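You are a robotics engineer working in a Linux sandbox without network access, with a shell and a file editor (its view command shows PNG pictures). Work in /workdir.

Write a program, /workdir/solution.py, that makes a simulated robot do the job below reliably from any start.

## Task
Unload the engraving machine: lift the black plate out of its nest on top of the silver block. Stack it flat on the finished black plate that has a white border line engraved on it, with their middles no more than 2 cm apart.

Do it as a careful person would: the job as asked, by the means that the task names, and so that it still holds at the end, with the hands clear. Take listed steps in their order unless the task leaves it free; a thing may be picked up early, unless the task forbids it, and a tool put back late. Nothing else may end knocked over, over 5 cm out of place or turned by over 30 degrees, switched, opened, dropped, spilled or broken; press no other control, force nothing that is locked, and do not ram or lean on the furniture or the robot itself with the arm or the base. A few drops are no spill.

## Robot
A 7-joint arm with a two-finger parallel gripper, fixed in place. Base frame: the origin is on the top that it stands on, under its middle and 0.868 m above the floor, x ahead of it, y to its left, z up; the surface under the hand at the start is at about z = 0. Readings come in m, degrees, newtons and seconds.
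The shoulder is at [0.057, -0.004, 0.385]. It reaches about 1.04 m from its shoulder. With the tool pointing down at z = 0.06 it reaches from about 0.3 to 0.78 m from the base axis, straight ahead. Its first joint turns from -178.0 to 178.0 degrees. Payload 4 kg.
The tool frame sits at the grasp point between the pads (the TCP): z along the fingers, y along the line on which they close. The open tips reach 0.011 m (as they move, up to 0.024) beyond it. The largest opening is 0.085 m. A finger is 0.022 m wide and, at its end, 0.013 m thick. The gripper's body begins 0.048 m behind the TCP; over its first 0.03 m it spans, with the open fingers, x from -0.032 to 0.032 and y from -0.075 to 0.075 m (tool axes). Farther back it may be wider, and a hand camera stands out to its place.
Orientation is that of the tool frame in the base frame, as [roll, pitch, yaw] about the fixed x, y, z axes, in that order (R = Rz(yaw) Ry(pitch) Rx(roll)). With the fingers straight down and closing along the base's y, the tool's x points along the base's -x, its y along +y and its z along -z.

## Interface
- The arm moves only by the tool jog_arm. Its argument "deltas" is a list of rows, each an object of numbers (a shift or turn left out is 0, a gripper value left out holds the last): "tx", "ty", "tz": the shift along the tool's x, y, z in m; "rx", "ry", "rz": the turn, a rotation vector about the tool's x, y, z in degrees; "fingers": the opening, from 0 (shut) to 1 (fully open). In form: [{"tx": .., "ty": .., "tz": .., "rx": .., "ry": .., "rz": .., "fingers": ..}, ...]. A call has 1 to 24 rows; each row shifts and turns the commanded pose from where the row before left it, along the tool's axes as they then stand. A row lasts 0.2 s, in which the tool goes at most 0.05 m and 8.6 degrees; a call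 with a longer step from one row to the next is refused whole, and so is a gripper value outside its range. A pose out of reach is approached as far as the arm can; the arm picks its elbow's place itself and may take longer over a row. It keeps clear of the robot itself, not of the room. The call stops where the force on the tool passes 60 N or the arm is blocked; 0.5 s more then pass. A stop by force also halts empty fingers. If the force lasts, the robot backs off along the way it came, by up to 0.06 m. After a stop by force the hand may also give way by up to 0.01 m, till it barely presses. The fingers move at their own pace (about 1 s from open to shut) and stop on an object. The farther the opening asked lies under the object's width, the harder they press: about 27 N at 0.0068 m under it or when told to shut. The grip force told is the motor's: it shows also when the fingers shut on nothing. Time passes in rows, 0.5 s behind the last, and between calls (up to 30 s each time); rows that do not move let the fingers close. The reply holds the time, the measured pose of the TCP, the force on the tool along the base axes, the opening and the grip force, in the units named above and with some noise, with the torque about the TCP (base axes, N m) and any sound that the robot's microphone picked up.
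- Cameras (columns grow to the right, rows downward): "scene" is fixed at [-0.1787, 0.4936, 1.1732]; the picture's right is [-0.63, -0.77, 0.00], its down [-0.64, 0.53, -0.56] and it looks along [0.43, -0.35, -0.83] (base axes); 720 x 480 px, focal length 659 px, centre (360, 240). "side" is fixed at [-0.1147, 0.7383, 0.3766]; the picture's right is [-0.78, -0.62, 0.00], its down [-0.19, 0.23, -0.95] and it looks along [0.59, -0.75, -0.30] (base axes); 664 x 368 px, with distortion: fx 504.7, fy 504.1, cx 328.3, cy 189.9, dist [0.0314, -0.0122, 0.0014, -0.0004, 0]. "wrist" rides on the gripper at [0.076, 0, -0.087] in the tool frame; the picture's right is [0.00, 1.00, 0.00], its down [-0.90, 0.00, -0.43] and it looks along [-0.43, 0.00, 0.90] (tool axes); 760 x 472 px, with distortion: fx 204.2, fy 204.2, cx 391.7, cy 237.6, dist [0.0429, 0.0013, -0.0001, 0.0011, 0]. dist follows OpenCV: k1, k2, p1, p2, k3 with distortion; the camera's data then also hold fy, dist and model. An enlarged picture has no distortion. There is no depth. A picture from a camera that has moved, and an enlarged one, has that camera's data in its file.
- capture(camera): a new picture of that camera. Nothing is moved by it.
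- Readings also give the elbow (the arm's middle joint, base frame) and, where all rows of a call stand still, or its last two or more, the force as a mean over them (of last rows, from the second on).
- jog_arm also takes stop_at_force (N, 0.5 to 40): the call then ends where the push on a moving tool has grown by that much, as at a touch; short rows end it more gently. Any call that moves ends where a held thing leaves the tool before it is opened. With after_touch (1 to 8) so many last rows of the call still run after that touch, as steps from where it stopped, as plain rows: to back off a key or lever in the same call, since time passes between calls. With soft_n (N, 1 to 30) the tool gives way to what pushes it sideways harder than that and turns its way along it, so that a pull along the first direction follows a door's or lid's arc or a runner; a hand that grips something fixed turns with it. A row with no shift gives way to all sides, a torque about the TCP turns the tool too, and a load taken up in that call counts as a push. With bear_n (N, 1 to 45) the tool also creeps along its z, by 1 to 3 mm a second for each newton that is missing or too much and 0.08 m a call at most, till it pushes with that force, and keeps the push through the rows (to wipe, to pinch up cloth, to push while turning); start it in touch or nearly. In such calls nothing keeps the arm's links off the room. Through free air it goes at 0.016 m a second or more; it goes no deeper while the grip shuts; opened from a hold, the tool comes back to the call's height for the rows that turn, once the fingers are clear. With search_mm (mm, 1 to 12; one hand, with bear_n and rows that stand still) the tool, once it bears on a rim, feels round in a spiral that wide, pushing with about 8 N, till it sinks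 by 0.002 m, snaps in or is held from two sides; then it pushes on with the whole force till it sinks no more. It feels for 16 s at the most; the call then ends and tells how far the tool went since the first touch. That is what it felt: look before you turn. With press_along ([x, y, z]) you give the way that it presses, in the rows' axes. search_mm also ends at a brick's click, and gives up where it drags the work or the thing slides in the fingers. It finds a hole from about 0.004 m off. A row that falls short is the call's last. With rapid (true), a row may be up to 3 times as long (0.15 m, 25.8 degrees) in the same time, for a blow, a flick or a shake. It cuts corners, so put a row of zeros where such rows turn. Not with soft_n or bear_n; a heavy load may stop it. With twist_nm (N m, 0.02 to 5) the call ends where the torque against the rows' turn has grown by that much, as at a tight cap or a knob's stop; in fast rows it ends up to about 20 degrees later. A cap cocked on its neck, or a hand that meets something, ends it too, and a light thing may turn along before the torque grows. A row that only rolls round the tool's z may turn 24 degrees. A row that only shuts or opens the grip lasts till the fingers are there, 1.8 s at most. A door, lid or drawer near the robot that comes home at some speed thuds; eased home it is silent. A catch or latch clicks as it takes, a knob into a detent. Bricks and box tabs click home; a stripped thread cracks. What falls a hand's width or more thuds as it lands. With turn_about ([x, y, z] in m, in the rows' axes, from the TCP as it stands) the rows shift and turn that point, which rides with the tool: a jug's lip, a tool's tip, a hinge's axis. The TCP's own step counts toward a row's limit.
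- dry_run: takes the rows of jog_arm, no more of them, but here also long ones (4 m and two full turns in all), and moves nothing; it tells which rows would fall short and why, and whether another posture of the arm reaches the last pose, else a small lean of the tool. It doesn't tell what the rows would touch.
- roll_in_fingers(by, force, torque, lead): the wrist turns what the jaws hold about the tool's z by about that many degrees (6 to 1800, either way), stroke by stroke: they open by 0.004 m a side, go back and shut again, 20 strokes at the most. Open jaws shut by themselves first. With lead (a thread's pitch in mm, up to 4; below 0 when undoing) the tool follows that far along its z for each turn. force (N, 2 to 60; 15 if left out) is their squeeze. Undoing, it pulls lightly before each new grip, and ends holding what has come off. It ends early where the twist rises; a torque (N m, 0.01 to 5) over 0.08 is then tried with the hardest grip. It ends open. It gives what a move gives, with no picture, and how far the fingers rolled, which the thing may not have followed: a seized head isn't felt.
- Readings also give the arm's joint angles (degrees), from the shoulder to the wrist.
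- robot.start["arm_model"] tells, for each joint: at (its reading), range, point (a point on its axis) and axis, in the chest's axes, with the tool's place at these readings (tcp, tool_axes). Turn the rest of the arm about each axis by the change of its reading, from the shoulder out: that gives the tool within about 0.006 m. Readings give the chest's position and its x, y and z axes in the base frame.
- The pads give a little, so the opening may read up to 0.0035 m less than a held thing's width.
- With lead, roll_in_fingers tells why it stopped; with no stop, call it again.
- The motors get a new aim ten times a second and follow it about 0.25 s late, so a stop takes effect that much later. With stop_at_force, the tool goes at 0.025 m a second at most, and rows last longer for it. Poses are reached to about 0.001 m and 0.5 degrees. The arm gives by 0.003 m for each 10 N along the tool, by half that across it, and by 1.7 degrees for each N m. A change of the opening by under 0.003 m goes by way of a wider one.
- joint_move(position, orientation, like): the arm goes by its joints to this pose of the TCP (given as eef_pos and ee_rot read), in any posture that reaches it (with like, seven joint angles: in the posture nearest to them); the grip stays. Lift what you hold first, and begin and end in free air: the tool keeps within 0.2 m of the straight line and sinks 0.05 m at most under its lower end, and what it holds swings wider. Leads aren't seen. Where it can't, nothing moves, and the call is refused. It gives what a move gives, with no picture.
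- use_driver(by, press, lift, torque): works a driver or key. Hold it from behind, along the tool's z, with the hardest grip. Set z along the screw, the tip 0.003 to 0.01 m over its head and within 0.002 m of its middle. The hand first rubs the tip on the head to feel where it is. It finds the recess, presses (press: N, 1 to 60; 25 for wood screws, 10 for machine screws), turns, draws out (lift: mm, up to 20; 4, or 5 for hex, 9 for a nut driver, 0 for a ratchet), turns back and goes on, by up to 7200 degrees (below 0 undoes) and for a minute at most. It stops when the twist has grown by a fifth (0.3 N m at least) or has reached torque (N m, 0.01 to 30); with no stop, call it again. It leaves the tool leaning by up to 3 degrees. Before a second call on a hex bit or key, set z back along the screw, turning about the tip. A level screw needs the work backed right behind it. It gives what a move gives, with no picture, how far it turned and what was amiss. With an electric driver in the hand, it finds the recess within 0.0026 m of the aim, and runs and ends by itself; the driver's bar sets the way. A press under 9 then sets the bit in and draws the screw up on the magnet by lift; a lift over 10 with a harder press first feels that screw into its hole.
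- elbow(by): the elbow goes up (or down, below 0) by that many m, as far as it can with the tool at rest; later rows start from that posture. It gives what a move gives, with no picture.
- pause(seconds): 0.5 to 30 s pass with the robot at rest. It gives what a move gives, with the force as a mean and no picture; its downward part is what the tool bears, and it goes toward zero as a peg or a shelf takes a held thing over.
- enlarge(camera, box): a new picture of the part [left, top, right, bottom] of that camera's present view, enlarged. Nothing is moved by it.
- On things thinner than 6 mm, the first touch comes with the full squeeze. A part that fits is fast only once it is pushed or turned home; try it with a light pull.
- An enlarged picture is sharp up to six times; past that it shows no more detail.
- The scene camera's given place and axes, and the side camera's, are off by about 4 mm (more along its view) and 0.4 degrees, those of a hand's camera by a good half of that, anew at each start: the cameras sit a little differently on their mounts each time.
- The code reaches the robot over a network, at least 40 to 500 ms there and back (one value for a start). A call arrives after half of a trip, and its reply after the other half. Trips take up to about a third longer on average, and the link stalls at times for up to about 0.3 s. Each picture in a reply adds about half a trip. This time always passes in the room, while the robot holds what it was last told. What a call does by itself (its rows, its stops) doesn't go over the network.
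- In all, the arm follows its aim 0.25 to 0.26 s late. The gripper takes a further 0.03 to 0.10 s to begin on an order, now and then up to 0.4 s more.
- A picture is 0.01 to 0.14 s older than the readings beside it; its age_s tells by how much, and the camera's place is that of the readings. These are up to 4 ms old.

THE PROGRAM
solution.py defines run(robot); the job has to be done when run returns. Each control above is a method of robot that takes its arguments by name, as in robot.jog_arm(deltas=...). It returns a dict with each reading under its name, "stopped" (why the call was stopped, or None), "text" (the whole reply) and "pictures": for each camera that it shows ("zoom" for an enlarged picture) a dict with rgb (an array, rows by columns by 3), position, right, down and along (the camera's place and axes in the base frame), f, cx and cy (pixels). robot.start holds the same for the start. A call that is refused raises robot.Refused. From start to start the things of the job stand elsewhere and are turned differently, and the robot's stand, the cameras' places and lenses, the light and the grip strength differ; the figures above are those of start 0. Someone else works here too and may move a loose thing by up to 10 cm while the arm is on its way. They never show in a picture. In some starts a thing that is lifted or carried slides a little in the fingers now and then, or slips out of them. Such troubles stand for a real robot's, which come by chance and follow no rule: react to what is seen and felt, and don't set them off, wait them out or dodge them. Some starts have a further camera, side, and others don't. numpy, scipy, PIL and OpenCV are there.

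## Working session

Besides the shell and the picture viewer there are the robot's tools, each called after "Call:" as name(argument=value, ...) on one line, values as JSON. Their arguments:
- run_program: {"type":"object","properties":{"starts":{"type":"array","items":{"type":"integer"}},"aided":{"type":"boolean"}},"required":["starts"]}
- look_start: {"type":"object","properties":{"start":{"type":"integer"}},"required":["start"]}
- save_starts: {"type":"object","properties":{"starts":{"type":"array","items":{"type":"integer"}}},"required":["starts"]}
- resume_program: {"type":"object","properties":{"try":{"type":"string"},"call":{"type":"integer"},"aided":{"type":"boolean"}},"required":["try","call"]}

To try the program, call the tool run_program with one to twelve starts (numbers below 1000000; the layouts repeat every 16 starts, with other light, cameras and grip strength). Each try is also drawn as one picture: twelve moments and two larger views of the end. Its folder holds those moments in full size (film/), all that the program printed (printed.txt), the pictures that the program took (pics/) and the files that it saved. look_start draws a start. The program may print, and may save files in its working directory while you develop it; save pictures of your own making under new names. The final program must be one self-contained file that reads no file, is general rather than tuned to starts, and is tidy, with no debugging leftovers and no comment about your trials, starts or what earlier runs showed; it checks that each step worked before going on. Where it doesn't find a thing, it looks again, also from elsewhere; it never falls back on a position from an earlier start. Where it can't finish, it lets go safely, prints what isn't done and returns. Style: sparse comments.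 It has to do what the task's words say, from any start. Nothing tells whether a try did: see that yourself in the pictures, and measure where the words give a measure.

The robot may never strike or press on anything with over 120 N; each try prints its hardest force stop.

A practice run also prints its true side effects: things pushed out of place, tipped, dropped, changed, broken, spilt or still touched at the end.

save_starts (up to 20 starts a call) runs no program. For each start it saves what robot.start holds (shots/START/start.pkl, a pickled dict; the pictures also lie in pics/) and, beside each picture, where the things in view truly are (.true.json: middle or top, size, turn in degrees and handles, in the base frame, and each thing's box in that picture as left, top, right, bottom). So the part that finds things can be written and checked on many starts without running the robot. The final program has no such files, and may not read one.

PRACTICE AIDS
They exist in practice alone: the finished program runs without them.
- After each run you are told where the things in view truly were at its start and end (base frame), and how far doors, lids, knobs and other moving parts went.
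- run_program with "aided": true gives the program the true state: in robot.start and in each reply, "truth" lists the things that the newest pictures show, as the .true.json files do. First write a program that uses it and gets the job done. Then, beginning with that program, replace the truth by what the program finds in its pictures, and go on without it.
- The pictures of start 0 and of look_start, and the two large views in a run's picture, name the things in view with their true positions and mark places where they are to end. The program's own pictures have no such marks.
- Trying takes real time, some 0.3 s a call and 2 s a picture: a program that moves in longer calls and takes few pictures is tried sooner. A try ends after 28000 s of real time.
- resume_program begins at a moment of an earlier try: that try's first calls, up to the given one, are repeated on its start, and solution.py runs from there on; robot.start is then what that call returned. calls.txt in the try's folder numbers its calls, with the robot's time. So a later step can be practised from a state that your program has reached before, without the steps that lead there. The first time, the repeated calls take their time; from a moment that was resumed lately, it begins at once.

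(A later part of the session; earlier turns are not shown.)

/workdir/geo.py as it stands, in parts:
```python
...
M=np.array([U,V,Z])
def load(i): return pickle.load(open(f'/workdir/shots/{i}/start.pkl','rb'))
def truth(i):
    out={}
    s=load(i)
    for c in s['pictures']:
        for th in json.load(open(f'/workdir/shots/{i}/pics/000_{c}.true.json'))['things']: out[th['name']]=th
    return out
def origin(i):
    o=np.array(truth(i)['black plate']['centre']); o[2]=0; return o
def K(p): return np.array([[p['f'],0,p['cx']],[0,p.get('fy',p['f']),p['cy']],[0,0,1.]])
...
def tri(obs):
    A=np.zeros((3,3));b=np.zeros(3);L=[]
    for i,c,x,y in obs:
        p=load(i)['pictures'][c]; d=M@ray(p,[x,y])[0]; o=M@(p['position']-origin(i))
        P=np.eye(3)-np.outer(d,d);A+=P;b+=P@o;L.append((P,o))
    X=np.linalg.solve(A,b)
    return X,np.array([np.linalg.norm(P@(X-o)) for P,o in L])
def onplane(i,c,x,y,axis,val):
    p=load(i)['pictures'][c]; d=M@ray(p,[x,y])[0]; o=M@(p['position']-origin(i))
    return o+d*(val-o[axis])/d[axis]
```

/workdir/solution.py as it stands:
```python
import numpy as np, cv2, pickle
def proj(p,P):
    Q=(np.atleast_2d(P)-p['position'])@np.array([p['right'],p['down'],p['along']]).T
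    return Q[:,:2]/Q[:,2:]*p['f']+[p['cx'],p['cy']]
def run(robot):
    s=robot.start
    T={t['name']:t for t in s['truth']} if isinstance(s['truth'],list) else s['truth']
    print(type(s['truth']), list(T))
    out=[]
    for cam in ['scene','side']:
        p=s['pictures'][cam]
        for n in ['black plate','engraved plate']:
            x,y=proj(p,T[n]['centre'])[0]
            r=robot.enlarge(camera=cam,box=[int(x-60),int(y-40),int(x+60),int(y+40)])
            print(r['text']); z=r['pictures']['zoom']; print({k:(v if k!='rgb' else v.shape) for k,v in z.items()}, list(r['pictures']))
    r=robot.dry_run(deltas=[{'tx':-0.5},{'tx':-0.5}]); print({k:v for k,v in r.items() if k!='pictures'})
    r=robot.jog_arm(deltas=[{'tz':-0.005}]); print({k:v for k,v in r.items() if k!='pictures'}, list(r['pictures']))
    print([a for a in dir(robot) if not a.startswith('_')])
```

```bash
cd /workdir; ls -R runs/002_start2 | head -50; cut -c1-900 runs/002_start2/printed.txt; cat runs/002_start2/calls.txt
```

```text
runs/002_start2:
calls.txt
film
film.png
pics
printed.txt
solution.py

runs/002_start2/film:
00_0s.png
01_0s.png
02_0s.png
03_0s.png
04_0s.png
05_0s.png
06_2s.png
07_2s.png
08_2s.png
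09_2s.png
10_2s.png
11_2s.png

runs/002_start2/pics:
000_scene.json
000_scene.png
000_side.json
000_side.png
000_wrist.json
000_wrist.png
001_zoom.json
001_zoom.png
002_zoom.json
002_zoom.png
003_zoom.json
003_zoom.png
004_zoom.json
004_zoom.png
<class 'list'> ['black plate', 'engraved plate', 'program dial', 'start button', 'feed dial', 'hold button', 'buffer tray', 'reset button', 'vacuum switch', 'engraving bit', 'home button', 'infeed tray', 'reject tray', 'bit block']
6.00 times; it has an f, cx and cy of its own
{'position': array([-0.0667,  0.6326,  0.6496]), 'right': array([-0.7538, -0.6571,  0.    ]), 'down': array([-0.3808,  0.4369, -0.8149]), 'along': array([ 0.5355, -0.6143, -0.5796]), 'f': 3245.1, 'cx': 1092.0, 'cy': 576.0, 'age_s': 0.108, 'rgb': (480, 720, 3)} ['zoom']
6.00 times; it has an f, cx and cy of its own
{'position': array([-0.0667,  0.6326,  0.6496]), 'right': array([-0.7538, -0.6571,  0.    ]), 'down': array([-0.3808,  0.4369, -0.8149]), 'along': array([ 0.5355, -0.6143, -0.5796]), 'f': 3245.1, 'cx': 744.0, 'cy': -696.0, 'age_s': 0.114, 'rgb': (480, 720, 3)} ['zoom']
4.64 times; it has an f, cx and cy of its own
{'position': array([0.5553, 0.8995, 0.4533]), 'right': array([-0.9896,  0.1441,  0.    ]), 'down': array([ 0.0557,  0.3828, -0.9221]), 'along': array([-0.1328, -0.9125, -0.3868]), 'f': 2342.2, 'cx': 1328.5, 'cy': 69.4, 'age_s': 0.078, 'rgb': (370, 664, 3)} ['zoom']
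4.64 times; it has an f, cx and cy of its own
{'position': array([0.5553, 0.8995, 0.4533]), 'right': array([-0.9896,  0.1441,  0.    ]), 'down': array([ 0.0557,  0.3828, -0.9221]), 'along': array([-0.1328, -0.9125, -0.3868]), 'f': 2342.2, 'cx': -78.3, 'cy': -356.7, 'age_s': 0.085, 'rgb': (370, 664, 3)} ['zoom']
{'stopped': None, 'text': 'would fall short: row 1, 2 (row 1: joint 4 at its end (1 is at the shoulder); short by 0.185 m and 0.0 degrees; no clear posture reaches the last pose from here)', 'would fall short': 'row 1, 2 (row 1: joint 4 at its end (1 is at the shoulder); short by 0.185 m and 0.0 degrees; no clear posture reaches the last pose from here)', 'truth': [{'name': 'black plate', 'centre': [0.826, 0.018, 0.053], 'size': [0.06, 0.12, 0.007], 'yaw': -135.0, 'tilt': 0, 'foot_top_z': [0.049, 0.056]}, {'name': 'engraved plate', 'centre': [0.338, 0.31, 0.008], 'size': [0.06, 0.12, 0.007], 'yaw': -135.0, 'tilt': 0, 'foot_top_z': [0.004, 0.011]}, {'name': 'program dial', 'centre': [0.4, -0.471, 0.205], 'handles': [[0.396, -0.467, 0.205]], 'moves': 'turns', 'axis': [-0.71, 0.71, 0.0], 'pivot': [0.41, -0.481, 0.205], 'now': 0.0, 'shut_open': [0.0, -120.0]}, {'name': 'start button', 'centr
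{'stopped': None, 'text': "time: 1.5\neef_pos: [0.3872, -0.2965, 0.2846]\nee_rot: [-180.0, 0.0, -180.0]\ncontact_force: [-0.1, 0.6, -0.3]\nmoment: [-0.01, 0.0, 0.02]\ngripper_width: 0.0851\ngrasp_force: 0.0\njoint angles: [-34.8, 25.0, 10.7, 98.4, -5.4, 57.0, -132.5]\nelbow: [0.2042, -0.11, 0.7657]\njoints allow a turn about the tool's z of: [100.0, -360.0]\nchest position: [0.0, -0.0001, 0.3847]\nchest axes: [[1.0, 0.0, 0.0], [0.0, 1.0, 0.0], [0.0, 0.0, 1.0]]", 'time': 1.5, 'eef_pos': [0.3872, -0.2965, 0.2846], 'ee_rot': [-180.0, 0.0, -180.0], 'contact_force': [-0.1, 0.6, -0.3], 'moment': [-0.01, 0.0, 0.02], 'gripper_width': 0.0851, 'grasp_force': 0.0, 'joint angles': [-34.8, 25.0, 10.7, 98.4, -5.4, 57.0, -132.5], 'elbow': [0.2042, -0.11, 0.7657], "joints allow a turn about the tool's z of": [100.0, -360.0], 'chest position': [0.0, -0.0001, 0.3847], 'chest axes': [[1.0, 0.0, 0.0], [0.0,
['Refused', 'start']
1 0.1 s enlarge
2 0.2 s enlarge
3 0.4 s enlarge
4 0.5 s enlarge
5 0.7 s dry_run
6 1.5 s jog_arm
```

```bash
cd /workdir; cat > mont.py <<'E'
import sys,cv2,numpy as np
out,cols=sys.argv[1],int(sys.argv[2]); fs=sys.argv[3:]
ims=[cv2.imread(f) for f in fs]
h=max(i.shape[0] for i in ims); w=max(i.shape[1] for i in ims)
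rows=-(-len(ims)//cols); C=np.zeros((rows*h,cols*w,3),np.uint8)
for k,(i,f) in enumerate(zip(ims,fs)):
    cv2.putText(i,'/'.join(f.split('/')[-3:])[-40:],(5,18),0,.55,(0,255,255),1)
    C[k//cols*h:k//cols*h+i.shape[0],k%cols*w:k%cols*w+i.shape[1]]=i
if C.shape[1]>1600: s=1600/C.shape[1]; C=cv2.resize(C,None,fx=s,fy=s,interpolation=cv2.INTER_AREA)
cv2.imwrite(out,C)
E
python3 mont.py pics/m.png 2 runs/002_start2/pics/*zoom.png
```

```text
(no output)
```

View /workdir/pics/m.png

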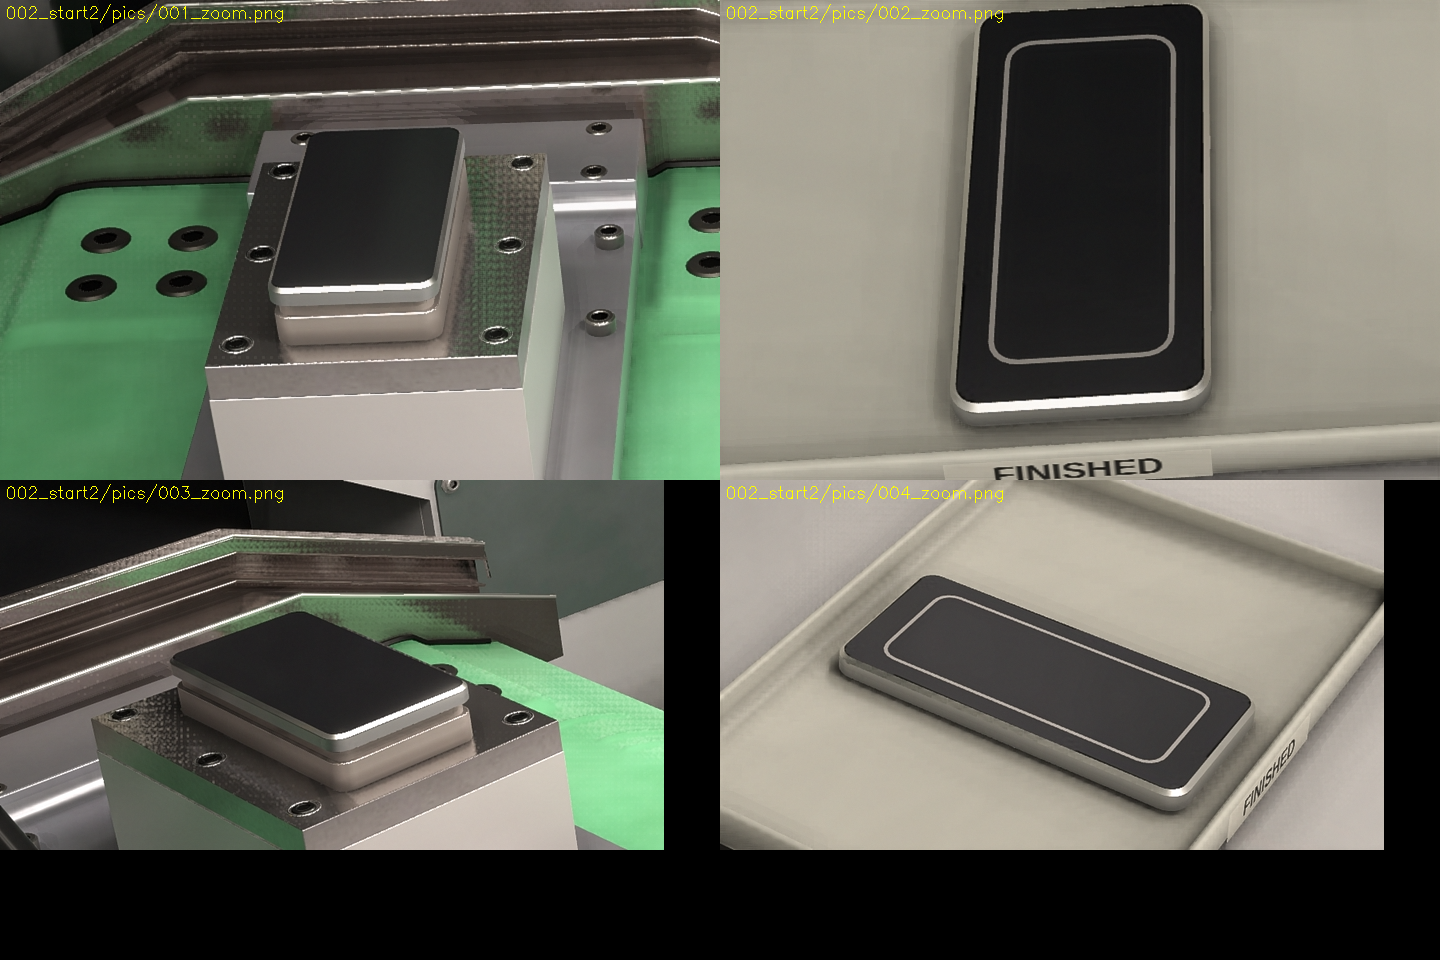

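```bash
cd /workdir; python3 - <<'E'
from geo import *
for u in (-0.32,-0.30):
  print(u)
  for a in [(1,'side',200,54),(1,'side',350,51),(2,'scene',200,514-480),(2,'scene',400,511-480),(0,'scene',100,88),(0,'scene',370,108),(7,'scene',100,582-480),(7,'side',135,585-480),(7,'side',330,548-480),(4,'scene',20,165),(12,'scene',20,160),(13,'scene',100,192)]:
    print(a,onplane(*a,0,u))
print('handle')
for a in [(0,'scene',220,92),(5,'scene',150,68),(1,'side',280,30),(7,'scene',250,533-480)]: print(a,onplane(*a,2,0.495))
print('pendant top',tri([(1,'side',800-760,137),(13,'scene',897-760,370),(7,'side',1068-760,675-480),(6,'side',432,521-480)]))
print('pendant red',tri([(1,'side',824-760,218),(13,'scene',1003-760,457),(7,'side',1155-760,748-480),(7,'scene',833-760,855-480)]))
print('mast foot',tri([(0,'scene',478,462),(4,'scene',667,238),(5,'scene',1376-760,367),(12,'scene',635,195),(13,'scene',1357-760,252)]))
for i,x,y in [(0,478,462),(4,667,238),(5,1376-760,367),(12,635,195),(13,1357-760,252)]:
    print(M.T@onplane(i,'scene',x,y,2,0.1)+origin(i))
print('mount corners')
for i,x,y in [(5,1234-760,345),(5,1399-760,402),(5,1413-760,205),(5,1283-760,177),(13,1272-760,277),(13,1382-760,268),(13,1227-760,170),(15,1293-760,752-480),(15,1281-760,573-480),(15,1418-760,570-480)]:
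    print([M.T@onplane(i,'scene',x,y,2,z)+origin(i) for z in (0.08,0.1)])
print('bench edge',[onplane(8,'scene',x,y,2,0) for x,y in [(0,205),(100,240),(200,256),(300,256),(395,245),(300,472),(600,458)]])
print('cover top',onplane(2,'scene',240,718-480,0,-0.2),tri([(8,'scene',280,210),(4,'scene',200,285),(12,'scene',185,225)]))
E
```

```text
-0.32
(1, 'side', 200, 54) [-0.32    0.0398  0.4529]
(1, 'side', 350, 51) [-0.32   -0.2985  0.4559]
(2, 'scene', 200, 34) [-0.32   -0.0379  0.459 ]
(2, 'scene', 400, 31) [-0.32   -0.3014  0.4582]
(0, 'scene', 100, 88) [-0.32    0.1053  0.4539]
(0, 'scene', 370, 108) [-0.32   -0.317   0.4523]
(7, 'scene', 100, 102) [-0.32    0.1402  0.4484]
(7, 'side', 135, 105) [-0.32    0.4939  0.4496]
(7, 'side', 330, 68) [-0.32   -0.2148  0.4483]
(4, 'scene', 20, 165) [-0.32    0.1702  0.4629]
(12, 'scene', 20, 160) [-0.32    0.1667  0.4835]
(13, 'scene', 100, 192) [-0.32    0.2507  0.4523]
-0.3
(1, 'side', 200, 54) [-0.3     0.0384  0.4521]
(1, 'side', 350, 51) [-0.3    -0.3058  0.4551]
(2, 'scene', 200, 34) [-0.3    -0.0336  0.4539]
(2, 'scene', 400, 31) [-0.3    -0.3042  0.453 ]
(0, 'scene', 100, 88) [-0.3     0.1185  0.4341]
(0, 'scene', 370, 108) [-0.3    -0.3155  0.4325]
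(7, 'scene', 100, 102) [-0.3     0.1369  0.4407]
(7, 'side', 135, 105) [-0.3     0.4685  0.4457]
(7, 'side', 330, 68) [-0.3    -0.2794  0.4442]
(4, 'scene', 20, 165) [-0.3     0.1616  0.4488]
(12, 'scene', 20, 160) [-0.3     0.1595  0.4653]
(13, 'scene', 100, 192) [-0.3     0.2409  0.4383]
handle
(0, 'scene', 220, 92) [-0.3523 -0.0993  0.495 ]
(5, 'scene', 150, 68) [-0.3764 -0.0574  0.495 ]
(1, 'side', 280, 30) [-2.707   0.3976  0.495 ]
(7, 'scene', 250, 53) [-0.367  -0.0788  0.495 ]
pendant top (array([-0.4627,  0.3358,  0.3159]), array([0.004 , 0.0043, 0.0039, 0.0049]))
pendant red (array([-0.5765,  0.2951,  0.2011]), array([0.0019, 0.0044, 0.0008, 0.0038]))
mast foot (array([-0.7195, -0.5298,  0.0314]), array([0.0136, 0.0125, 0.0068, 0.0312, 0.0172]))
[-0.0698  0.1605  0.1   ]
[-0.0501  0.1732  0.1   ]
[-0.0668  0.1569  0.1   ]
[-0.0542  0.163   0.1   ]
[-0.0539  0.1683  0.1   ]
mount corners
[array([0.1197, 0.1741, 0.08  ]), array([0.1205, 0.1846, 0.1   ])]
[array([-0.1055,  0.1871,  0.08  ]), array([-0.099 ,  0.1973,  0.1   ])]
[array([-0.107 , -0.1666,  0.08  ]), array([-0.1004, -0.1474,  0.1   ])]
[array([ 0.1063, -0.1608,  0.08  ]), array([ 0.1075, -0.1418,  0.1   ])]
[array([0.1183, 0.1974, 0.08  ]), array([0.1277, 0.2186, 0.1   ])]
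[array([-0.0963,  0.1967,  0.08  ]), array([-0.0817,  0.2179,  0.1   ])]
[array([ 0.1136, -0.1707,  0.08  ]), array([ 0.1231, -0.1406,  0.1   ])]
[array([0.1242, 0.2023, 0.08  ]), array([0.1295, 0.2146, 0.1   ])]
[array([ 0.1176, -0.1303,  0.08  ]), array([ 0.1231, -0.1091,  0.1   ])]
[array([-0.1015, -0.1517,  0.08  ]), array([-0.0902, -0.13  ,  0.1   ])]
bench edge [array([-0.0774,  0.425 ,  0.    ]), array([-0.1976,  0.2014,  0.    ]), array([-0.2538,  0.0142,  0.    ]), array([-0.2663, -0.1612,  0.    ]), array([-0.2491, -0.3313,  0.    ]), array([-0.6607, -0.1648,  0.    ]), array([-0.6692, -0.5416,  0.    ])]
cover top [-0.2    -0.0241  0.0484] (array([-0.0948, -0.1065, -0.05  ]), array([0.0194, 0.0171, 0.014 ]))
```

```bash
cd /workdir; cat > kin.py <<'E'
import numpy as np
from scipy.spatial.transform import Rotation as Rot
from scipy.optimize import least_squares
class Arm:
    def __init__(s,start):
        m=start['arm_model']; c=np.array(start['chest position'])
        s.at=np.radians(m['at']); s.lo,s.hi=np.radians(m['range']).T
        s.pt=np.array(m['point'])+c; s.ax=np.array(m['axis']); s.ax/=np.linalg.norm(s.ax,axis=1,keepdims=True)
        s.tcp=np.array(start['eef_pos']); s.R=Rot.from_euler('xyz',start['ee_rot'],degrees=True).as_matrix()
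        s.K=np.array([[[0,-a[2],a[1]],[a[2],0,-a[0]],[-a[1],a[0],0]] for a in s.ax])
    def fk(s,q):
        q=np.atleast_2d(q); n=len(q); R=np.tile(np.eye(3),(n,1,1)); t=np.zeros((n,3)); P=[];A=[]
        for j in range(7):
            P.append(R@s.pt[j]+t); A.append(R@s.ax[j])
            d=(q[:,j]-s.at[j])[:,None,None]
            R=R@(np.eye(3)+np.sin(d)*s.K[j]+(1-np.cos(d))*s.K[j]@s.K[j])
            t=P[-1]-R@s.pt[j]
        return np.stack(P,1),np.stack(A,1),R@s.tcp+t,R@s.R
    def balls(s,q):
        P,A,p,R=s.fk(q); C=[];r=[]
        for a,b,r0,r1,n in [(P[:,1],P[:,3],.055,.055,9),(P[:,3],P[:,5],.052,.045,8),(P[:,5],p-.075*R[:,:,2],.045,.045,7)]:
            for f in np.linspace(0,1,n): C.append(a+f*(b-a)); r.append(r0+f*(r1-r0))
        for j,w,rr in [(3,.03,.052),(5,.025,.042)]:
            for g in (-1,1): C.append(P[:,j]+g*w*A[:,j]); r.append(rr)
        for x,y,z,rr in [(.076,0,-.087,.028),(.06,.025,-.165,.03),(.06,-.025,-.165,.03),(0,.05,-.06,.028),(0,-.05,-.06,.028),(-.05,0,-.125,.03),(0,.048,-.01,.016),(0,-.048,-.01,.016)]:
            C.append(p+R@np.array([x,y,z])); r.append(rr)
        return np.stack(C,1),np.array(r)
BOX={'door':([-.335,-.36,.448],[-.28,.6,1.6]),'handle':([-.385,-.24,.48],[-.3,.05,.51]),'wall':([-.335,-.36,0],[.7,-.32,1.6]),
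 'mirror':([-.28,-.33,.22],[-.235,-.235,.365]),'spindle':([.09,-.02,.15],[.5,.32,1.]),'bench':([-.7,-1.5,-.2],[.6,.6,0.0]),'pendant':([-.65,.22,0],[-.4,.45,.38]),'panel':([.01,-1.1,0],[.3,-.38,.42])}
def boxdist(C,lo,hi):
    d=np.maximum(lo-C,C-hi); return np.linalg.norm(np.maximum(d,0),axis=-1)+np.minimum(d.max(-1),0)
E
cat > study.py <<'E'
from geo import *; from kin import *
def toolR(tilt,flip):
    t=np.radians(tilt); z=np.sin(t)*U-np.cos(t)*Z; x=(np.cos(t)*U+np.sin(t)*Z)*flip
    return np.array([x,np.cross(z,x),z]).T
rng=np.random.default_rng(0)
for i in (12,1,0,7,8):
    s=load(i); a=Arm(s); o=origin(i)
    def clear(q):
        C,r=a.balls(q); Cm=(C-o)@M.T
        return np.stack([boxdist(Cm,*map(np.array,b))-r for b in BOX.values()],-1)[0]
    for tilt in (0,10,20,30,40):
        R=toolR(tilt,1); p=o+[0,0,.075]
        def res(q):
            _,_,pp,RR=a.fk(q)
            return np.r_[100*(pp[0]-p),30*Rot.from_matrix(RR[0]@R.T).as_rotvec(),np.maximum(0,.1-clear(q)[:-2]).ravel()**2*10]
        best=None
        for k in range(6):
            q0=np.radians([10,70,-60,60,0,60,0])*[1,1,rng.choice([-1,1]),1,1,1,1]+rng.normal(0,.5,7)
            r=least_squares(res,np.clip(q0,a.lo+.1,a.hi-.1),bounds=(a.lo+.05,a.hi-.05),max_nfev=60)
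            if best is None or r.cost<best.cost: best=r
        c=clear(best.x)[:-2].min(0)
        print(i,tilt,np.degrees(best.x).round(),'err',np.abs(best.fun[:6]).max().round(2),dict(zip(BOX,c.round(3).tolist())),'elbow',M@(a.fk(best.x)[0][0,3]-o))
E
python3 study.py
```

```text
12 0 [  12.   97.  117.   39. -115.  101.  -22.] err 0.01 {'door': 0.04, 'handle': 0.072, 'wall': 0.025, 'mirror': 0.022, 'spindle': -0.014, 'bench': 0.105, 'pendant': 0.286, 'panel': 0.302} elbow [-0.2889 -0.1123  0.3293]
12 10 [  21.  101.  117.   56. -112.   96.  -16.] err 0.0 {'door': 0.071, 'handle': 0.094, 'wall': 0.057, 'mirror': 0.07, 'spindle': 0.002, 'bench': 0.104, 'pendant': 0.245, 'panel': 0.303} elbow [-0.3467 -0.0836  0.3009]
12 20 [-10.  68. -26.  65.  55.  48. -81.] err 0.0 {'door': -0.063, 'handle': -0.004, 'wall': -0.053, 'mirror': 0.076, 'spindle': 0.02, 'bench': 0.1, 'pendant': 0.304, 'panel': 0.211} elbow [-0.2094 -0.234   0.5481]
12 30 [  -3.  123. -159.   73. -172.  111.  -53.] err 0.12 {'door': 0.116, 'handle': 0.153, 'wall': -0.033, 'mirror': -0.019, 'spindle': 0.039, 'bench': 0.096, 'pendant': 0.264, 'panel': 0.225} elbow [-0.2556 -0.2287  0.1566]
12 40 [ 44.  94.  85.  82. -87.  44.  -9.] err 0.0 {'door': 0.072, 'handle': 0.095, 'wall': 0.13, 'mirror': 0.172, 'spindle': 0.06, 'bench': 0.087, 'pendant': 0.192, 'panel': 0.306} elbow [-0.5091 -0.0347  0.3506]
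1 0 [   7.   91.  104.   17. -103.   93.  -35.] err 0.06 {'door': -0.003, 'handle': 0.034, 'wall': -0.027, 'mirror': -0.035, 'spindle': -0.013, 'bench': 0.105, 'pendant': 0.361, 'panel': 0.267} elbow [-0.2579 -0.1815  0.3732]
1 10 [-10.  80. -49.  38.  60.  70. -67.] err 0.01 {'door': -0.042, 'handle': 0.047, 'wall': -0.068, 'mirror': 0.021, 'spindle': 0.002, 'bench': 0.104, 'pendant': 0.344, 'panel': 0.15} elbow [-0.1834 -0.2746  0.4598]
1 20 [  27.  101.  116.   55. -107.   85.  -22.] err 0.0 {'door': 0.073, 'handle': 0.105, 'wall': 0.065, 'mirror': 0.09, 'spindle': 0.02, 'bench': 0.1, 'pendant': 0.266, 'panel': 0.303} elbow [-0.3898 -0.1162  0.2972]
1 30 [ 36.  98. 100.  65. -92.  67. -19.] err 0.0 {'door': 0.067, 'handle': 0.099, 'wall': 0.099, 'mirror': 0.137, 'spindle': 0.04, 'bench': 0.095, 'pendant': 0.235, 'panel': 0.304} elbow [-0.4534 -0.0951  0.3188]
1 40 [ 43.  94.  86.  71. -79.  47. -22.] err 0.0 {'door': 0.072, 'handle': 0.095, 'wall': 0.123, 'mirror': 0.156, 'spindle': 0.06, 'bench': 0.087, 'pendant': 0.219, 'panel': 0.306} elbow [-0.4993 -0.0857  0.3479]
0 0 [  4.  89.  88.   5. -88.  88. -44.] err 1.54 {'door': -0.005, 'handle': 0.032, 'wall': -0.057, 'mirror': -0.059, 'spindle': -0.0, 'bench': 0.105, 'pendant': 0.38, 'panel': 0.227} elbow [-0.2457 -0.2428  0.3861]
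0 10 [ 13.  91. 103.  18. -96.  85. -41.] err 0.07 {'door': -0.004, 'handle': 0.028, 'wall': -0.023, 'mirror': -0.025, 'spindle': 0.003, 'bench': 0.104, 'pendant': 0.344, 'panel': 0.282} elbow [-0.2942 -0.2051  0.3703]
0 20 [  24.   97.  111.   39. -100.   81.  -33.] err 0.0 {'door': 0.048, 'handle': 0.071, 'wall': 0.036, 'mirror': 0.048, 'spindle': 0.02, 'bench': 0.1, 'pendant': 0.296, 'panel': 0.303} elbow [-0.3691 -0.1688  0.3295]
0 30 [ 33.  99. 105.  51. -91.  70. -31.] err 0.01 {'door': 0.069, 'handle': 0.092, 'wall': 0.076, 'mirror': 0.096, 'spindle': 0.04, 'bench': 0.095, 'pendant': 0.264, 'panel': 0.304} elbow [-0.4297 -0.151   0.3165]
0 40 [ 40.  97.  92.  58. -75.  53. -34.] err 0.0 {'door': 0.079, 'handle': 0.102, 'wall': 0.108, 'mirror': 0.125, 'spindle': 0.06, 'bench': 0.087, 'pendant': 0.234, 'panel': 0.306} elbow [-0.4803 -0.1398  0.3299]
7 0 [   7.   90.  102.    5. -103.   85.  -47.] err 3.37 {'door': -0.011, 'handle': 0.035, 'wall': -0.057, 'mirror': -0.065, 'spindle': 0.016, 'bench': 0.103, 'pendant': 0.379, 'panel': 0.215} elbow [-0.2589 -0.2811  0.3814]
7 10 [ 10.  90.  92.   5.  96. -81. 130.] err 1.64 {'door': -0.015, 'handle': 0.025, 'wall': -0.052, 'mirror': -0.056, 'spindle': 0.016, 'bench': 0.104, 'pendant': 0.341, 'panel': 0.242} elbow [-0.2766 -0.2671  0.3813]
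7 20 [ 15.  91.  96.   9. -81.  77. -53.] err 0.19 {'door': -0.005, 'handle': 0.027, 'wall': -0.03, 'mirror': -0.029, 'spindle': 0.022, 'bench': 0.1, 'pendant': 0.301, 'panel': 0.279} elbow [-0.3061 -0.2472  0.3716]
7 30 [ 27.  96. 105.  31. -85.  71. -45.] err 0.01 {'door': 0.051, 'handle': 0.064, 'wall': 0.033, 'mirror': 0.042, 'spindle': 0.04, 'bench': 0.095, 'pendant': 0.264, 'panel': 0.304} elbow [-0.3882 -0.2106  0.3354]
7 40 [ 35.  97.  95.  42. -70.  58. -47.] err 0.0 {'door': 0.078, 'handle': 0.085, 'wall': 0.076, 'mirror': 0.084, 'spindle': 0.06, 'bench': 0.087, 'pendant': 0.234, 'panel': 0.306} elbow [-0.4444 -0.196   0.3282]
8 0 [  12.   90.  111.    5. -111.   85.  -52.] err 3.7 {'door': 0.001, 'handle': 0.059, 'wall': -0.063, 'mirror': -0.046, 'spindle': 0.018, 'bench': 0.102, 'pendant': 0.383, 'panel': 0.189} elbow [-0.2376 -0.3088  0.3786]
8 10 [ 15.  90.  92.   5. -84.  81. -55.] err 2.15 {'door': -0.009, 'handle': 0.046, 'wall': -0.074, 'mirror': -0.066, 'spindle': 0.018, 'bench': 0.103, 'pendant': 0.346, 'panel': 0.218} elbow [-0.2576 -0.2957  0.3805]
8 20 [ 18.  90.  75.   5. -58.  77. -60.] err 0.86 {'door': -0.01, 'handle': 0.04, 'wall': -0.065, 'mirror': -0.047, 'spindle': 0.026, 'bench': 0.1, 'pendant': 0.305, 'panel': 0.244} elbow [-0.2781 -0.2839  0.378 ]
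8 30 [ 27.  93.  99.  17. -74.  73. -59.] err 0.08 {'door': 0.014, 'handle': 0.047, 'wall': -0.034, 'mirror': -0.019, 'spindle': 0.04, 'bench': 0.095, 'pendant': 0.266, 'panel': 0.302} elbow [-0.335  -0.2595  0.353 ]
8 40 [ 35.  96.  95.  29. 117. -64. 120.] err 0.01 {'door': 0.053, 'handle': 0.065, 'wall': 0.02, 'mirror': 0.035, 'spindle': 0.06, 'bench': 0.087, 'pendant': 0.236, 'panel': 0.305} elbow [-0.3962 -0.2443  0.3339]
```

```bash
cd /workdir; cat > study2.py <<'E'
from geo import *; from kin import *
def toolR(tilt,flip=1):
    t=np.radians(tilt); z=np.sin(t)*U-np.cos(t)*Z; x=(np.cos(t)*U+np.sin(t)*Z)*flip
    return np.array([x,np.cross(z,x),z]).T
def mast(C,r): return np.linalg.norm(C[...,:2]-[-.06,.165],axis=-1)-.045-r
for i in (12,1,0,7,8):
    s=load(i); a=Arm(s); o=origin(i); f=M@(np.array(truth(i)['engraved plate']['centre'])-o)
    def clear(q):
        C,r=a.balls(q); Cm=(C-o)@M.T
        return np.stack([boxdist(Cm,*map(np.array,b))-r for k,b in BOX.items() if k!='bench']+[mast(C,r)],-1)[0]
    q=np.radians([40,95,90,60,-75,50,-30])
    for w in [(0,0,.075),(0,0,.13),(-.1,0,.12),(-.2,-.02,.12),(-.3,-.05,.12),(-.4,-.09,.12),(-.5,-.13,.1),(f[0],f[1],.08),(f[0],f[1],.03),(f[0]-.03,f[1]-.1,.03)]:
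        R=toolR(45); p=o+M.T@w; q0=q.copy()
        def res(q):
            _,_,pp,RR=a.fk(q)
            return np.r_[100*(pp[0]-p),30*Rot.from_matrix(RR[0]@R.T).as_rotvec(),np.maximum(0,.1-clear(q)).ravel()**2*10,.003*(q-q0)]
        r=least_squares(res,q,bounds=(a.lo+.05,a.hi-.05),max_nfev=200); q=r.x
        c=clear(q).min(0)
        print(i,np.round(w,2),np.degrees(q).round(),'err',np.abs(r.fun[:6]).max().round(2),c.round(3),'elbow',(M@(a.fk(q)[0][0,3]-o)).round(2))
print([k for k in BOX if k!='bench'])
E
python3 study2.py
```

```text
12 [0.   0.   0.08] [ 47.  98.  88.  84. -91.  42. -11.] err 0.0 [0.097 0.124 0.135 0.169 0.07  0.193 0.306 0.107] elbow [-0.53 -0.04  0.32]
12 [0.   0.   0.13] [  41.  115.  125.   85. -110.   75.  -15.] err 0.0 [0.072 0.109 0.12  0.161 0.07  0.214 0.306 0.109] elbow [-0.49 -0.08  0.2 ]
12 [-0.1   0.    0.12] [  57.  114.  116.   97. -102.   73.  -15.] err 0.0 [0.063 0.095 0.147 0.172 0.17  0.168 0.336 0.099] elbow [-0.59 -0.08  0.21]
12 [-0.2  -0.02  0.12] [  67.  123.  124.  108. -101.   86.  -20.] err 0.0 [0.087 0.096 0.155 0.147 0.27  0.175 0.364 0.083] elbow [-0.65 -0.12  0.15]
12 [-0.3  -0.05  0.12] [ 84. 123. 120. 116. -92.  87. -23.] err 0.0 [0.143 0.143 0.155 0.131 0.371 0.199 0.408 0.047] elbow [-0.74 -0.17  0.15]
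12 [-0.4  -0.09  0.12] [102. 123. 117. 122. -82.  90. -30.] err 0.0 [ 0.165  0.19   0.156  0.165  0.475  0.232  0.466 -0.005] elbow [-0.81 -0.25  0.15]
12 [-0.5  -0.13  0.1 ] [120. 123. 112. 121. -75.  94. -45.] err 0.01 [ 0.166  0.215  0.157  0.22   0.58   0.272  0.482 -0.065] elbow [-0.86 -0.35  0.15]
12 [-0.55 -0.16  0.08] [132. 102.  87. 119. -63.  70. -64.] err 0.01 [ 0.167  0.215  0.158  0.221  0.635  0.298  0.484 -0.087] elbow [-0.94 -0.42  0.29]
12 [-0.55 -0.16  0.03] [134. 112.  86. 116. -71.  76. -66.] err 0.01 [ 0.167  0.216  0.158  0.221  0.635  0.298  0.484 -0.08 ] elbow [-0.92 -0.43  0.22]
12 [-0.58 -0.26  0.03] [151. 113.  83. 125. -70.  82. -72.] err 0.0 [ 0.169  0.217  0.16   0.223  0.691  0.398  0.485 -0.021] elbow [-0.9  -0.55  0.22]
1 [0.   0.   0.08] [ 45.  98.  89.  74. -81.  45. -24.] err 0.0 [0.097 0.124 0.132 0.16  0.07  0.215 0.306 0.108] elbow [-0.52 -0.09  0.32]
1 [0.   0.   0.13] [  40.  113.  128.   75. -107.   75.  -24.] err 0.0 [0.071 0.109 0.11  0.137 0.07  0.221 0.306 0.109] elbow [-0.48 -0.12  0.22]
1 [-0.1   0.    0.12] [ 55. 114. 119.  86. -99.  74. -24.] err 0.0 [0.06  0.092 0.152 0.172 0.17  0.169 0.336 0.101] elbow [-0.58 -0.12  0.21]
1 [-0.2  -0.02  0.12] [  63.  123.  131.   97. -102.   89.  -28.] err 0.0 [0.084 0.093 0.166 0.147 0.27  0.176 0.364 0.089] elbow [-0.62 -0.17  0.15]
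1 [-0.3  -0.05  0.12] [ 80. 123. 125. 106. -93.  90. -30.] err 0.0 [0.143 0.14  0.181 0.131 0.371 0.199 0.408 0.057] elbow [-0.71 -0.21  0.15]
1 [-0.4  -0.09  0.12] [ 96. 123. 122. 112. -84.  93. -36.] err 0.0 [0.189 0.19  0.18  0.165 0.475 0.232 0.466 0.012] elbow [-0.79 -0.27  0.15]
1 [-0.5  -0.13  0.1 ] [113. 123. 116. 113. -77.  96. -47.] err 0.01 [ 0.19   0.255  0.182  0.223  0.58   0.272  0.481 -0.041] elbow [-0.85 -0.36  0.15]
1 [-0.55 -0.15  0.08] [121. 123. 113. 110. -75.  98. -56.] err 0.01 [ 0.19   0.255  0.182  0.245  0.633  0.29   0.482 -0.069] elbow [-0.86 -0.41  0.15]
1 [-0.55 -0.15  0.03] [  77.   66.   -2.  106.   52.   52. -172.] err 0.0 [0.185 0.204 0.181 0.244 0.633 0.29  0.479 0.059] elbow [-0.73 -0.18  0.56]
1 [-0.58 -0.25  0.03] [  98.   65.    9.  117.   35.   39. -172.] err 0.0 [0.189 0.245 0.181 0.244 0.688 0.39  0.48  0.002] elbow [-0.83 -0.27  0.56]
0 [0.   0.   0.08] [ 43.  99.  92.  61. -74.  49. -37.] err 0.0 [0.098 0.126 0.12  0.135 0.07  0.221 0.306 0.11 ] elbow [-0.5  -0.14  0.31]
0 [0.   0.   0.13] [  37.  111.  133.   62. -106.   76.  -34.] err 0.0 [0.071 0.109 0.091 0.107 0.07  0.221 0.306 0.11 ] elbow [-0.46 -0.17  0.23]
0 [-0.1   0.    0.12] [ 51. 113. 125.  74. -98.  76. -34.] err 0.0 [0.057 0.089 0.149 0.167 0.17  0.17  0.336 0.104] elbow [-0.56 -0.17  0.22]
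0 [-0.2  -0.02  0.12] [ 62. 119. 129.  86. -99.  86. -35.] err 0.0 [0.082 0.091 0.179 0.147 0.27  0.178 0.364 0.091] elbow [-0.62 -0.2   0.18]
0 [-0.3  -0.05  0.12] [ 74. 123. 132.  96. -95.  94. -37.] err 0.0 [0.143 0.138 0.192 0.131 0.371 0.199 0.408 0.07 ] elbow [-0.68 -0.24  0.15]
0 [-0.4  -0.09  0.12] [ 90. 123. 127. 102. -87.  97. -41.] err 0.0 [0.189 0.19  0.18  0.165 0.475 0.232 0.466 0.031] elbow [-0.76 -0.3   0.15]
0 [-0.5  -0.13  0.1 ] [106. 123. 121. 104. -80.  99. -51.] err 0.01 [ 0.222  0.261  0.207  0.223  0.58   0.272  0.481 -0.018] elbow [-0.83 -0.37  0.15]
0 [-0.55 -0.14  0.08] [113. 123. 118. 100. -78. 101. -59.] err 0.01 [ 0.222  0.298  0.214  0.267  0.633  0.285  0.482 -0.039] elbow [-0.85 -0.41  0.15]
0 [-0.55 -0.14  0.03] [116. 123. 108.  98. -79.  93. -65.] err 0.01 [ 0.222  0.298  0.215  0.275  0.633  0.285  0.482 -0.052] elbow [-0.85 -0.43  0.15]
0 [-0.58 -0.24  0.03] [134. 110.  87. 111. -68.  78. -71.] err 0.01 [ 0.223  0.299  0.216  0.277  0.687  0.385  0.484 -0.081] elbow [-0.92 -0.53  0.23]
7 [0.   0.   0.08] [ 38.  99.  96.  45. -68.  54. -50.] err 0.0 [0.096 0.108 0.091 0.098 0.07  0.222 0.306 0.109] elbow [-0.47 -0.19  0.31]
7 [0.   0.   0.13] [ 36. 104. 125.  47. -94.  70. -44.] err 0.0 [0.067 0.103 0.077 0.085 0.07  0.221 0.306 0.109] elbow [-0.45 -0.21  0.28]
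7 [-0.1   0.    0.12] [ 47. 111. 131.  61. -99.  79. -44.] err 0.0 [0.055 0.087 0.133 0.144 0.17  0.171 0.336 0.107] elbow [-0.52 -0.21  0.23]
7 [-0.2  -0.02  0.12] [ 61. 113. 126.  74. -94.  82. -43.] err 0.0 [0.079 0.089 0.186 0.147 0.27  0.18  0.364 0.094] elbow [-0.62 -0.23  0.21]
7 [-0.3  -0.05  0.12] [  66.  123.  143.   84. -101.  100.  -46.] err 0.0 [0.143 0.134 0.192 0.131 0.371 0.199 0.408 0.085] elbow [-0.64 -0.27  0.15]
7 [-0.4  -0.09  0.12] [ 82. 123. 135.  91. -91. 101. -47.] err 0.0 [0.189 0.19  0.18  0.165 0.475 0.232 0.466 0.051] elbow [-0.73 -0.32  0.15]
7 [-0.5  -0.13  0.1 ] [ 98. 123. 128.  94. -84. 103. -55.] err 0.0 [0.258 0.261 0.207 0.223 0.58  0.272 0.48  0.006] elbow [-0.8  -0.38  0.15]
7 [-0.6  -0.2   0.08] [115. 123. 122.  95. -78. 106. -65.] err 0.01 [ 0.258  0.334  0.252  0.303  0.692  0.339  0.481 -0.047] elbow [-0.85 -0.47  0.15]
7 [-0.6  -0.2   0.03] [119. 123. 111.  93. -79.  99. -71.] err 0.01 [ 0.258  0.343  0.252  0.311  0.692  0.339  0.482 -0.06 ] elbow [-0.86 -0.49  0.15]
7 [-0.63 -0.3   0.03] [136. 108.  86. 105. -64.  81. -79.] err 0.01 [ 0.259  0.343  0.253  0.312  0.751  0.44   0.483 -0.072] elbow [-0.93 -0.6   0.25]
8 [0.   0.   0.08] [ 38.  97.  92.  33. -56.  59. -63.] err 0.0 [0.071 0.075 0.039 0.052 0.07  0.225 0.306 0.109] elbow [-0.42 -0.24  0.33]
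8 [0.   0.   0.13] [ 39.  96. 105.  35. -69.  66. -57.] err 0.0 [0.056 0.072 0.043 0.055 0.07  0.223 0.306 0.109] elbow [-0.42 -0.24  0.33]
8 [-0.1   0.    0.12] [ 48. 107. 131.  49. -95.  80. -55.] err 0.0 [0.053 0.085 0.092 0.113 0.17  0.174 0.336 0.106] elbow [-0.49 -0.25  0.26]
8 [-0.2  -0.02  0.12] [ 61. 111. 130.  62. -92.  85. -54.] err 0.0 [0.076 0.086 0.152 0.147 0.27  0.183 0.364 0.093] elbow [-0.57 -0.27  0.23]
8 [-0.3  -0.05  0.12] [  63.  121.  155.   70. -108.  107.  -58.] err 0.0 [0.143 0.131 0.158 0.131 0.371 0.199 0.408 0.09 ] elbow [-0.57 -0.31  0.17]
8 [-0.4  -0.09  0.12] [  75.  123.  153.   77. -101.  113.  -60.] err 0.0 [0.189 0.19  0.18  0.165 0.475 0.232 0.429 0.068] elbow [-0.64 -0.34  0.15]
8 [-0.5  -0.13  0.1 ] [ 90. 123. 143.  78. -93. 114. -66.] err 0.0 [0.262 0.261 0.207 0.223 0.58  0.272 0.43  0.03 ] elbow [-0.72 -0.4   0.15]
8 [-0.55 -0.16  0.08] [100. 123. 135.  79. -88. 112. -71.] err 0.0 [ 0.273  0.305  0.231  0.26   0.637  0.307  0.431 -0.   ] elbow [-0.76 -0.44  0.15]
8 [-0.55 -0.16  0.03] [104. 123. 124.  77. -86. 104. -76.] err 0.0 [ 0.273  0.347  0.231  0.269  0.637  0.307  0.431 -0.013] elbow [-0.77 -0.46  0.15]
8 [-0.58 -0.26  0.03] [122. 123. 112.  92. -78. 102. -74.] err 0.01 [ 0.273  0.365  0.232  0.29   0.693  0.407  0.432 -0.071] elbow [-0.82 -0.56  0.15]
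['door', 'handle', 'wall', 'mirror', 'spindle', 'pendant', 'panel']
```

```bash
cd /workdir; mkdir -p src; cat > src/arm.py <<'E'
import numpy as np
from scipy.spatial.transform import Rotation as Rot

UP = np.array([0.0, 0.0, 1.0])

def tool_pose(reply):
    return np.array(reply['eef_pos']), Rot.from_euler('xyz', reply['ee_rot'], degrees=True).as_matrix()

def heading(yaw):
    return np.array([np.cos(yaw), np.sin(yaw), 0.0])

def leaning(yaw, lean):
    z = np.sin(lean) * heading(yaw) - np.cos(lean) * UP
    x = np.cos(lean) * heading(yaw) + np.sin(lean) * UP
    return np.column_stack([x, np.cross(z, x), z])

class Arm:
    def __init__(self, start):
        model = start['arm_model']
        self.at = np.radians(model['at'])
        self.low, self.high = np.radians(model['range']).T
        self.points = np.array(model['point']) + start['chest position']
        self.axes = np.array(model['axis']) / np.linalg.norm(model['axis'], axis=1, keepdims=True)
        self.tcp, self.rot = tool_pose(start)
        self.upper = np.linalg.norm(self.points[3] - self.points[1])
        self.fore = np.linalg.norm(self.points[5] - self.points[3])
        self.hand = np.linalg.norm(self.tcp - self.points[5])

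    def forward(self, q):
        R, t = np.tile(np.eye(3), (len(q), 1, 1)), np.zeros((len(q), 3))
        points, axes = [], []
        for j in range(7):
            points.append(R @ self.points[j] + t)
            axes.append(R @ self.axes[j])
            R = R @ Rot.from_rotvec(np.outer(q[:, j] - self.at[j], self.axes[j])).as_matrix()
            t = points[-1] - R @ self.points[j]
        return np.stack(points, 1), np.stack(axes, 1), R @ self.tcp + t, R @ self.rot

    def postures(self, p, R, rolls):
        d = p - self.hand * R[:, 2] - self.points[1]
        span = np.clip(np.linalg.norm(d), 0.2, self.upper + self.fore - 0.002)
        bend = np.arccos((span ** 2 - self.upper ** 2 - self.fore ** 2) / (2 * self.upper * self.fore))
        off = np.arcsin(self.fore * np.sin(bend) / span)
        q = np.zeros((len(rolls), 7))
        q[:, 0] = np.arctan2(d[1], d[0]) + off * np.sin(rolls)
        q[:, 1] = np.arctan2(np.hypot(d[0], d[1]), d[2]) - off * np.cos(rolls)
        q[:, 2], q[:, 3], q[:, 4], q[:, 5] = rolls, bend, -0.8 * rolls, 1.0
        for _ in range(25):
            points, axes, at, rot = self.forward(q)
            miss = np.c_[p - at, 0.3 * Rot.from_matrix(R @ rot.transpose(0, 2, 1)).as_rotvec()]
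            J = np.concatenate([np.cross(axes, at[:, None] - points), 0.3 * axes], 2)
            J[:, 2] = 0
            step = (J @ np.linalg.solve(J.transpose(0, 2, 1) @ J + 1e-4 * np.eye(6), miss[..., None]))[..., 0]
            q += step / np.maximum(1, np.abs(step).max(1, keepdims=True) / 0.5)
            flip = q[:, 5] < 0
            q[flip, 4:] = q[flip, 4:] * [1, -1, 1] + [np.pi, 0, np.pi]
            q = (q + np.pi) % (2 * np.pi) - np.pi
        return q, (np.abs(miss).max(1) < 5e-4) & (q > self.low + 0.05).all(1) & (q < self.high - 0.05).all(1)
E
cat src/arm.py > solution.py; cat >> solution.py <<'E'

np.set_printoptions(precision=4, suppress=True, linewidth=200)
def run(robot):
    s=robot.start; arm=Arm(s)
    T={t['name']:t for t in s['truth']}
    o=np.array(T['black plate']['centre']); o[2]=0
    yaw=np.radians(-45); U=heading(yaw); V=np.cross(UP,U); M=np.array([U,V,UP])
    R=leaning(yaw,np.radians(45))
    def show(n,r,q=None):
        p,RR=tool_pose(r)
        print(n,r['time'],r['stopped'],'p',M@(p-o),'rot',np.degrees(Rot.from_matrix(R.T@RR).as_rotvec()).round(2),'q',r['joint angles'],'F',r['contact_force'], 'want',None if q is None else np.degrees(q).round(1), 'fk',arm.forward(np.radians([r['joint angles']]))[2][0]-p)
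    def jm(w,roll):
        p=o+M.T@w; q,ok=arm.postures(p,R,np.radians([roll]))
        r=robot.joint_move(position=p.tolist(),orientation=Rot.from_matrix(R).as_euler('xyz',degrees=True).tolist(),like=np.degrees(q[0]).tolist())
        show(f'jm {w} {ok}',r,q[0]); return r
    def jog(d,n=1,**k):
        t=R.T@M.T@d/n
        r=robot.jog_arm(deltas=[dict(tx=t[0],ty=t[1],tz=t[2])]*n,**k); show(f'jog {d}',r); return r
    jm([-.45,-.05,.15],30); robot.capture(camera='wrist')
    jm([-.35,-.03,.12],80); robot.capture(camera='wrist')
    jog([0,0,.02]); jog([0,0,-.02]); jog([.05,0,0],3); jog([.05,0,0],3); jog([0,0,0],10)
    jm([-.2,0,.12],92); robot.capture(camera='scene'); robot.capture(camera='wrist')
    jm([-.1,0,.12],92); robot.capture(camera='wrist')
    jm([0,0,.12],92); robot.capture(camera='wrist');robot.capture(camera='scene');robot.capture(camera='side')
    jog([0,0,-.02],2); jog([0,0,-.015],2); robot.capture(camera='wrist'); jog([0,0,.035],2)
    jog([-.1,0,0],5); jog([-.1,0,0],5)
E
```

```text
(no output)
```

Call:
run_program(starts=[4], aided=true)

```text
start 4: the program ran to its end; ended at 37 s after 24 calls; force stops 0; side effects: none; picture: runs/003_start4/film.png
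truly, at the start (base frame, m): black plate middle [0.79, -0.017, 0.053], turned -135.0 degrees; engraved plate middle [0.304, 0.276, 0.008], turned -135.0 degrees; outfeed tray middle [0.304, 0.276, 0.007], turned -135.0 degrees; handwheel pendant middle [0.595, 0.582, 0.154], turned -139.0 degrees; axis knob middle [0.583, 0.61, 0.162], turned to -0.0 degrees (shut 0.0, open -135.0); step knob middle [0.561, 0.629, 0.133], turned to -0.0 degrees (shut 0.0, open -90.0)
truly, at the end (base frame, m): black plate middle [0.79, -0.017, 0.053], turned -135.0 degrees; engraved plate middle [0.304, 0.276, 0.008], turned -135.0 degrees; machine table middle [0.822, -0.052, -0.067], slid to 0.0 (shut 0.0, open 0.228); outfeed tray middle [0.304, 0.276, 0.007], turned -135.0 degrees; spindle nose middle [1.037, -0.016, 0.074], turned to 0.0 degrees (shut 0.0, open 360.0)
truly, parts that move: axis knob turns from 0 (shut) to -135 (open) degrees: -0 at the start, -0 to -0 on the way, -0 at the end; step knob turns from 0 (shut) to -90 (open) degrees: -0 at the start, -0 to -0 on the way, -0 at the end; machine table slides from 0 (shut) to 228 (open) mm: 0 at the start, 0 to 0 on the way, 0 at the end; spindle nose turns from 0 (shut) to 360 (open) degrees: 0 at the start, 0 to 0 on the way, 0 at the end; spindle head slides from 0 (shut) to 60 (open) mm: -0 at the start, -0 to -0 on the way, -0 at the end; head carriage slides from 0 (shut) to 220 (open) mm: 0 at the start, 0 to 0 on the way, 0 at the end
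0.02] 19.6 None p [-0.3495 -0.0292  0.1399] rot [ 0.03 -0.3   0.07] q [90.5, 83.1, 79.6, 102.1, -50.8, 44.7, -52.1] F [-0.1, 0.0, -0.6] want None fk [ 0.0003  0.0001 -0.    ]
jog [0, 0, -0.02] 20.3 None p [-0.3506 -0.0314  0.1204] rot [-0.07 -0.2   0.07] q [90.5, 84.8, 77.9, 102.2, -52.1, 43.4, -53.1] F [0.0, -0.7, -0.7] want None fk [ 0.0004 -0.0003  0.0003]
jog [0.05, 0, 0] 21.5 None p [-0.2983 -0.0308  0.12  ] rot [-0.07 -0.3   0.07] q [83.8, 83.0, 75.7, 102.3, -53.7, 38.1, -47.2] F [0.5, -0.7, 0.4] want None fk [-0.0004  0.001  -0.0001]
jog [0.05, 0, 0] 22.7 None p [-0.2497 -0.0312  0.1178] rot [-0.07 -0.3   0.07] q [77.4, 82.4, 74.4, 101.6, -56.8, 34.3, -40.7] F [0.5, -0.2, 0.0] want None fk [-0.0003  0.0006 -0.0003]
jog [0, 0, 0] 25.3 None p [-0.25  -0.031  0.118] rot [-0.07 -0.2   0.07] q [77.4, 82.5, 74.5, 101.6, -56.8, 34.3, -40.9] F [0.0, -0.1, -0.6] want None fk [ 0.0001 -0.0004 -0.0001]
jm [-0.2, 0, 0.12] [ True] 26.8 None p [-0.1999 -0.0001  0.1199] rot [0.03 0.1  0.07] q [71.9, 93.6, 88.5, 93.5, -71.7, 48.2, -32.1] F [-0.7, 0.4, -0.1] want [ 71.9  96.3  92.   93.4 -74.9  51.9 -30.8] fk [-0.0003  0.0002  0.0001]
jm [-0.1, 0, 0.12] [ True] 28.5 None p [-0.0998  0.0001  0.1198] rot [0.16 0.   0.14] q [58.9, 92.6, 87.6, 86.6, -75.4, 45.0, -24.7] F [0.0, -0.1, -0.1] want [ 59.   95.7  92.   86.5 -79.3  49.2 -23.8] fk [-0.0001 -0.0004  0.0003]
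jm [0, 0, 0.12] [ True] 30.0 None p [ 0.0004 -0.      0.1202] rot [0.03 0.   0.07] q [45.6, 92.6, 88.0, 75.0, -76.4, 44.5, -22.4] F [-0.1, -1.3, -0.1] want [ 45.7  95.   92.   75.  -80.3  47.7 -21.6] fk [-0.0002  0.0006 -0.0004]
jog [0, 0, -0.02] 31.6 None p [ 0.0004 -0.0003  0.0992] rot [0.13 0.1  0.07] q [45.5, 94.2, 86.7, 74.7, -77.1, 42.7, -23.1] F [-0.2, 0.9, -0.2] want None fk [0.     0.0001 0.0004]
jog [0, 0, -0.015] 32.5 None p [ 0.0008 -0.0018  0.0841] rot [0.13 0.1  0.07] q [45.3, 95.3, 85.7, 74.4, -77.6, 41.5, -23.5] F [0.1, 0.1, 0.6] want None fk [0.0004 0.0001 0.0003]
jog [0, 0, 0.035] 33.6 None p [ 0.0004 -0.0008  0.1193] rot [0.23 0.   0.07] q [45.6, 92.3, 87.5, 75.3, -76.4, 43.9, -22.1] F [0.5, 0.8, 0.1] want None fk [0.0004 0.0005 0.0008]
jog [-0.1, 0, 0] 35.2 None p [-0.0996  0.0005  0.1211] rot [0.16 0.2  0.14] q [59.0, 92.8, 88.0, 86.6, -75.8, 45.2, -24.6] F [-0.4, 0.4, 0.6] want None fk [0.0003 0.0005 0.0002]
jog [-0.1, 0, 0] 36.8 None p [-0.1993  0.0007  0.1184] rot [0.23 0.2  0.07] q [71.8, 93.9, 88.5, 93.4, -72.0, 48.1, -32.0] F [-0.6, -0.6, 0.5] want None fk [-0.0002 -0.0005 -0.0001]
```

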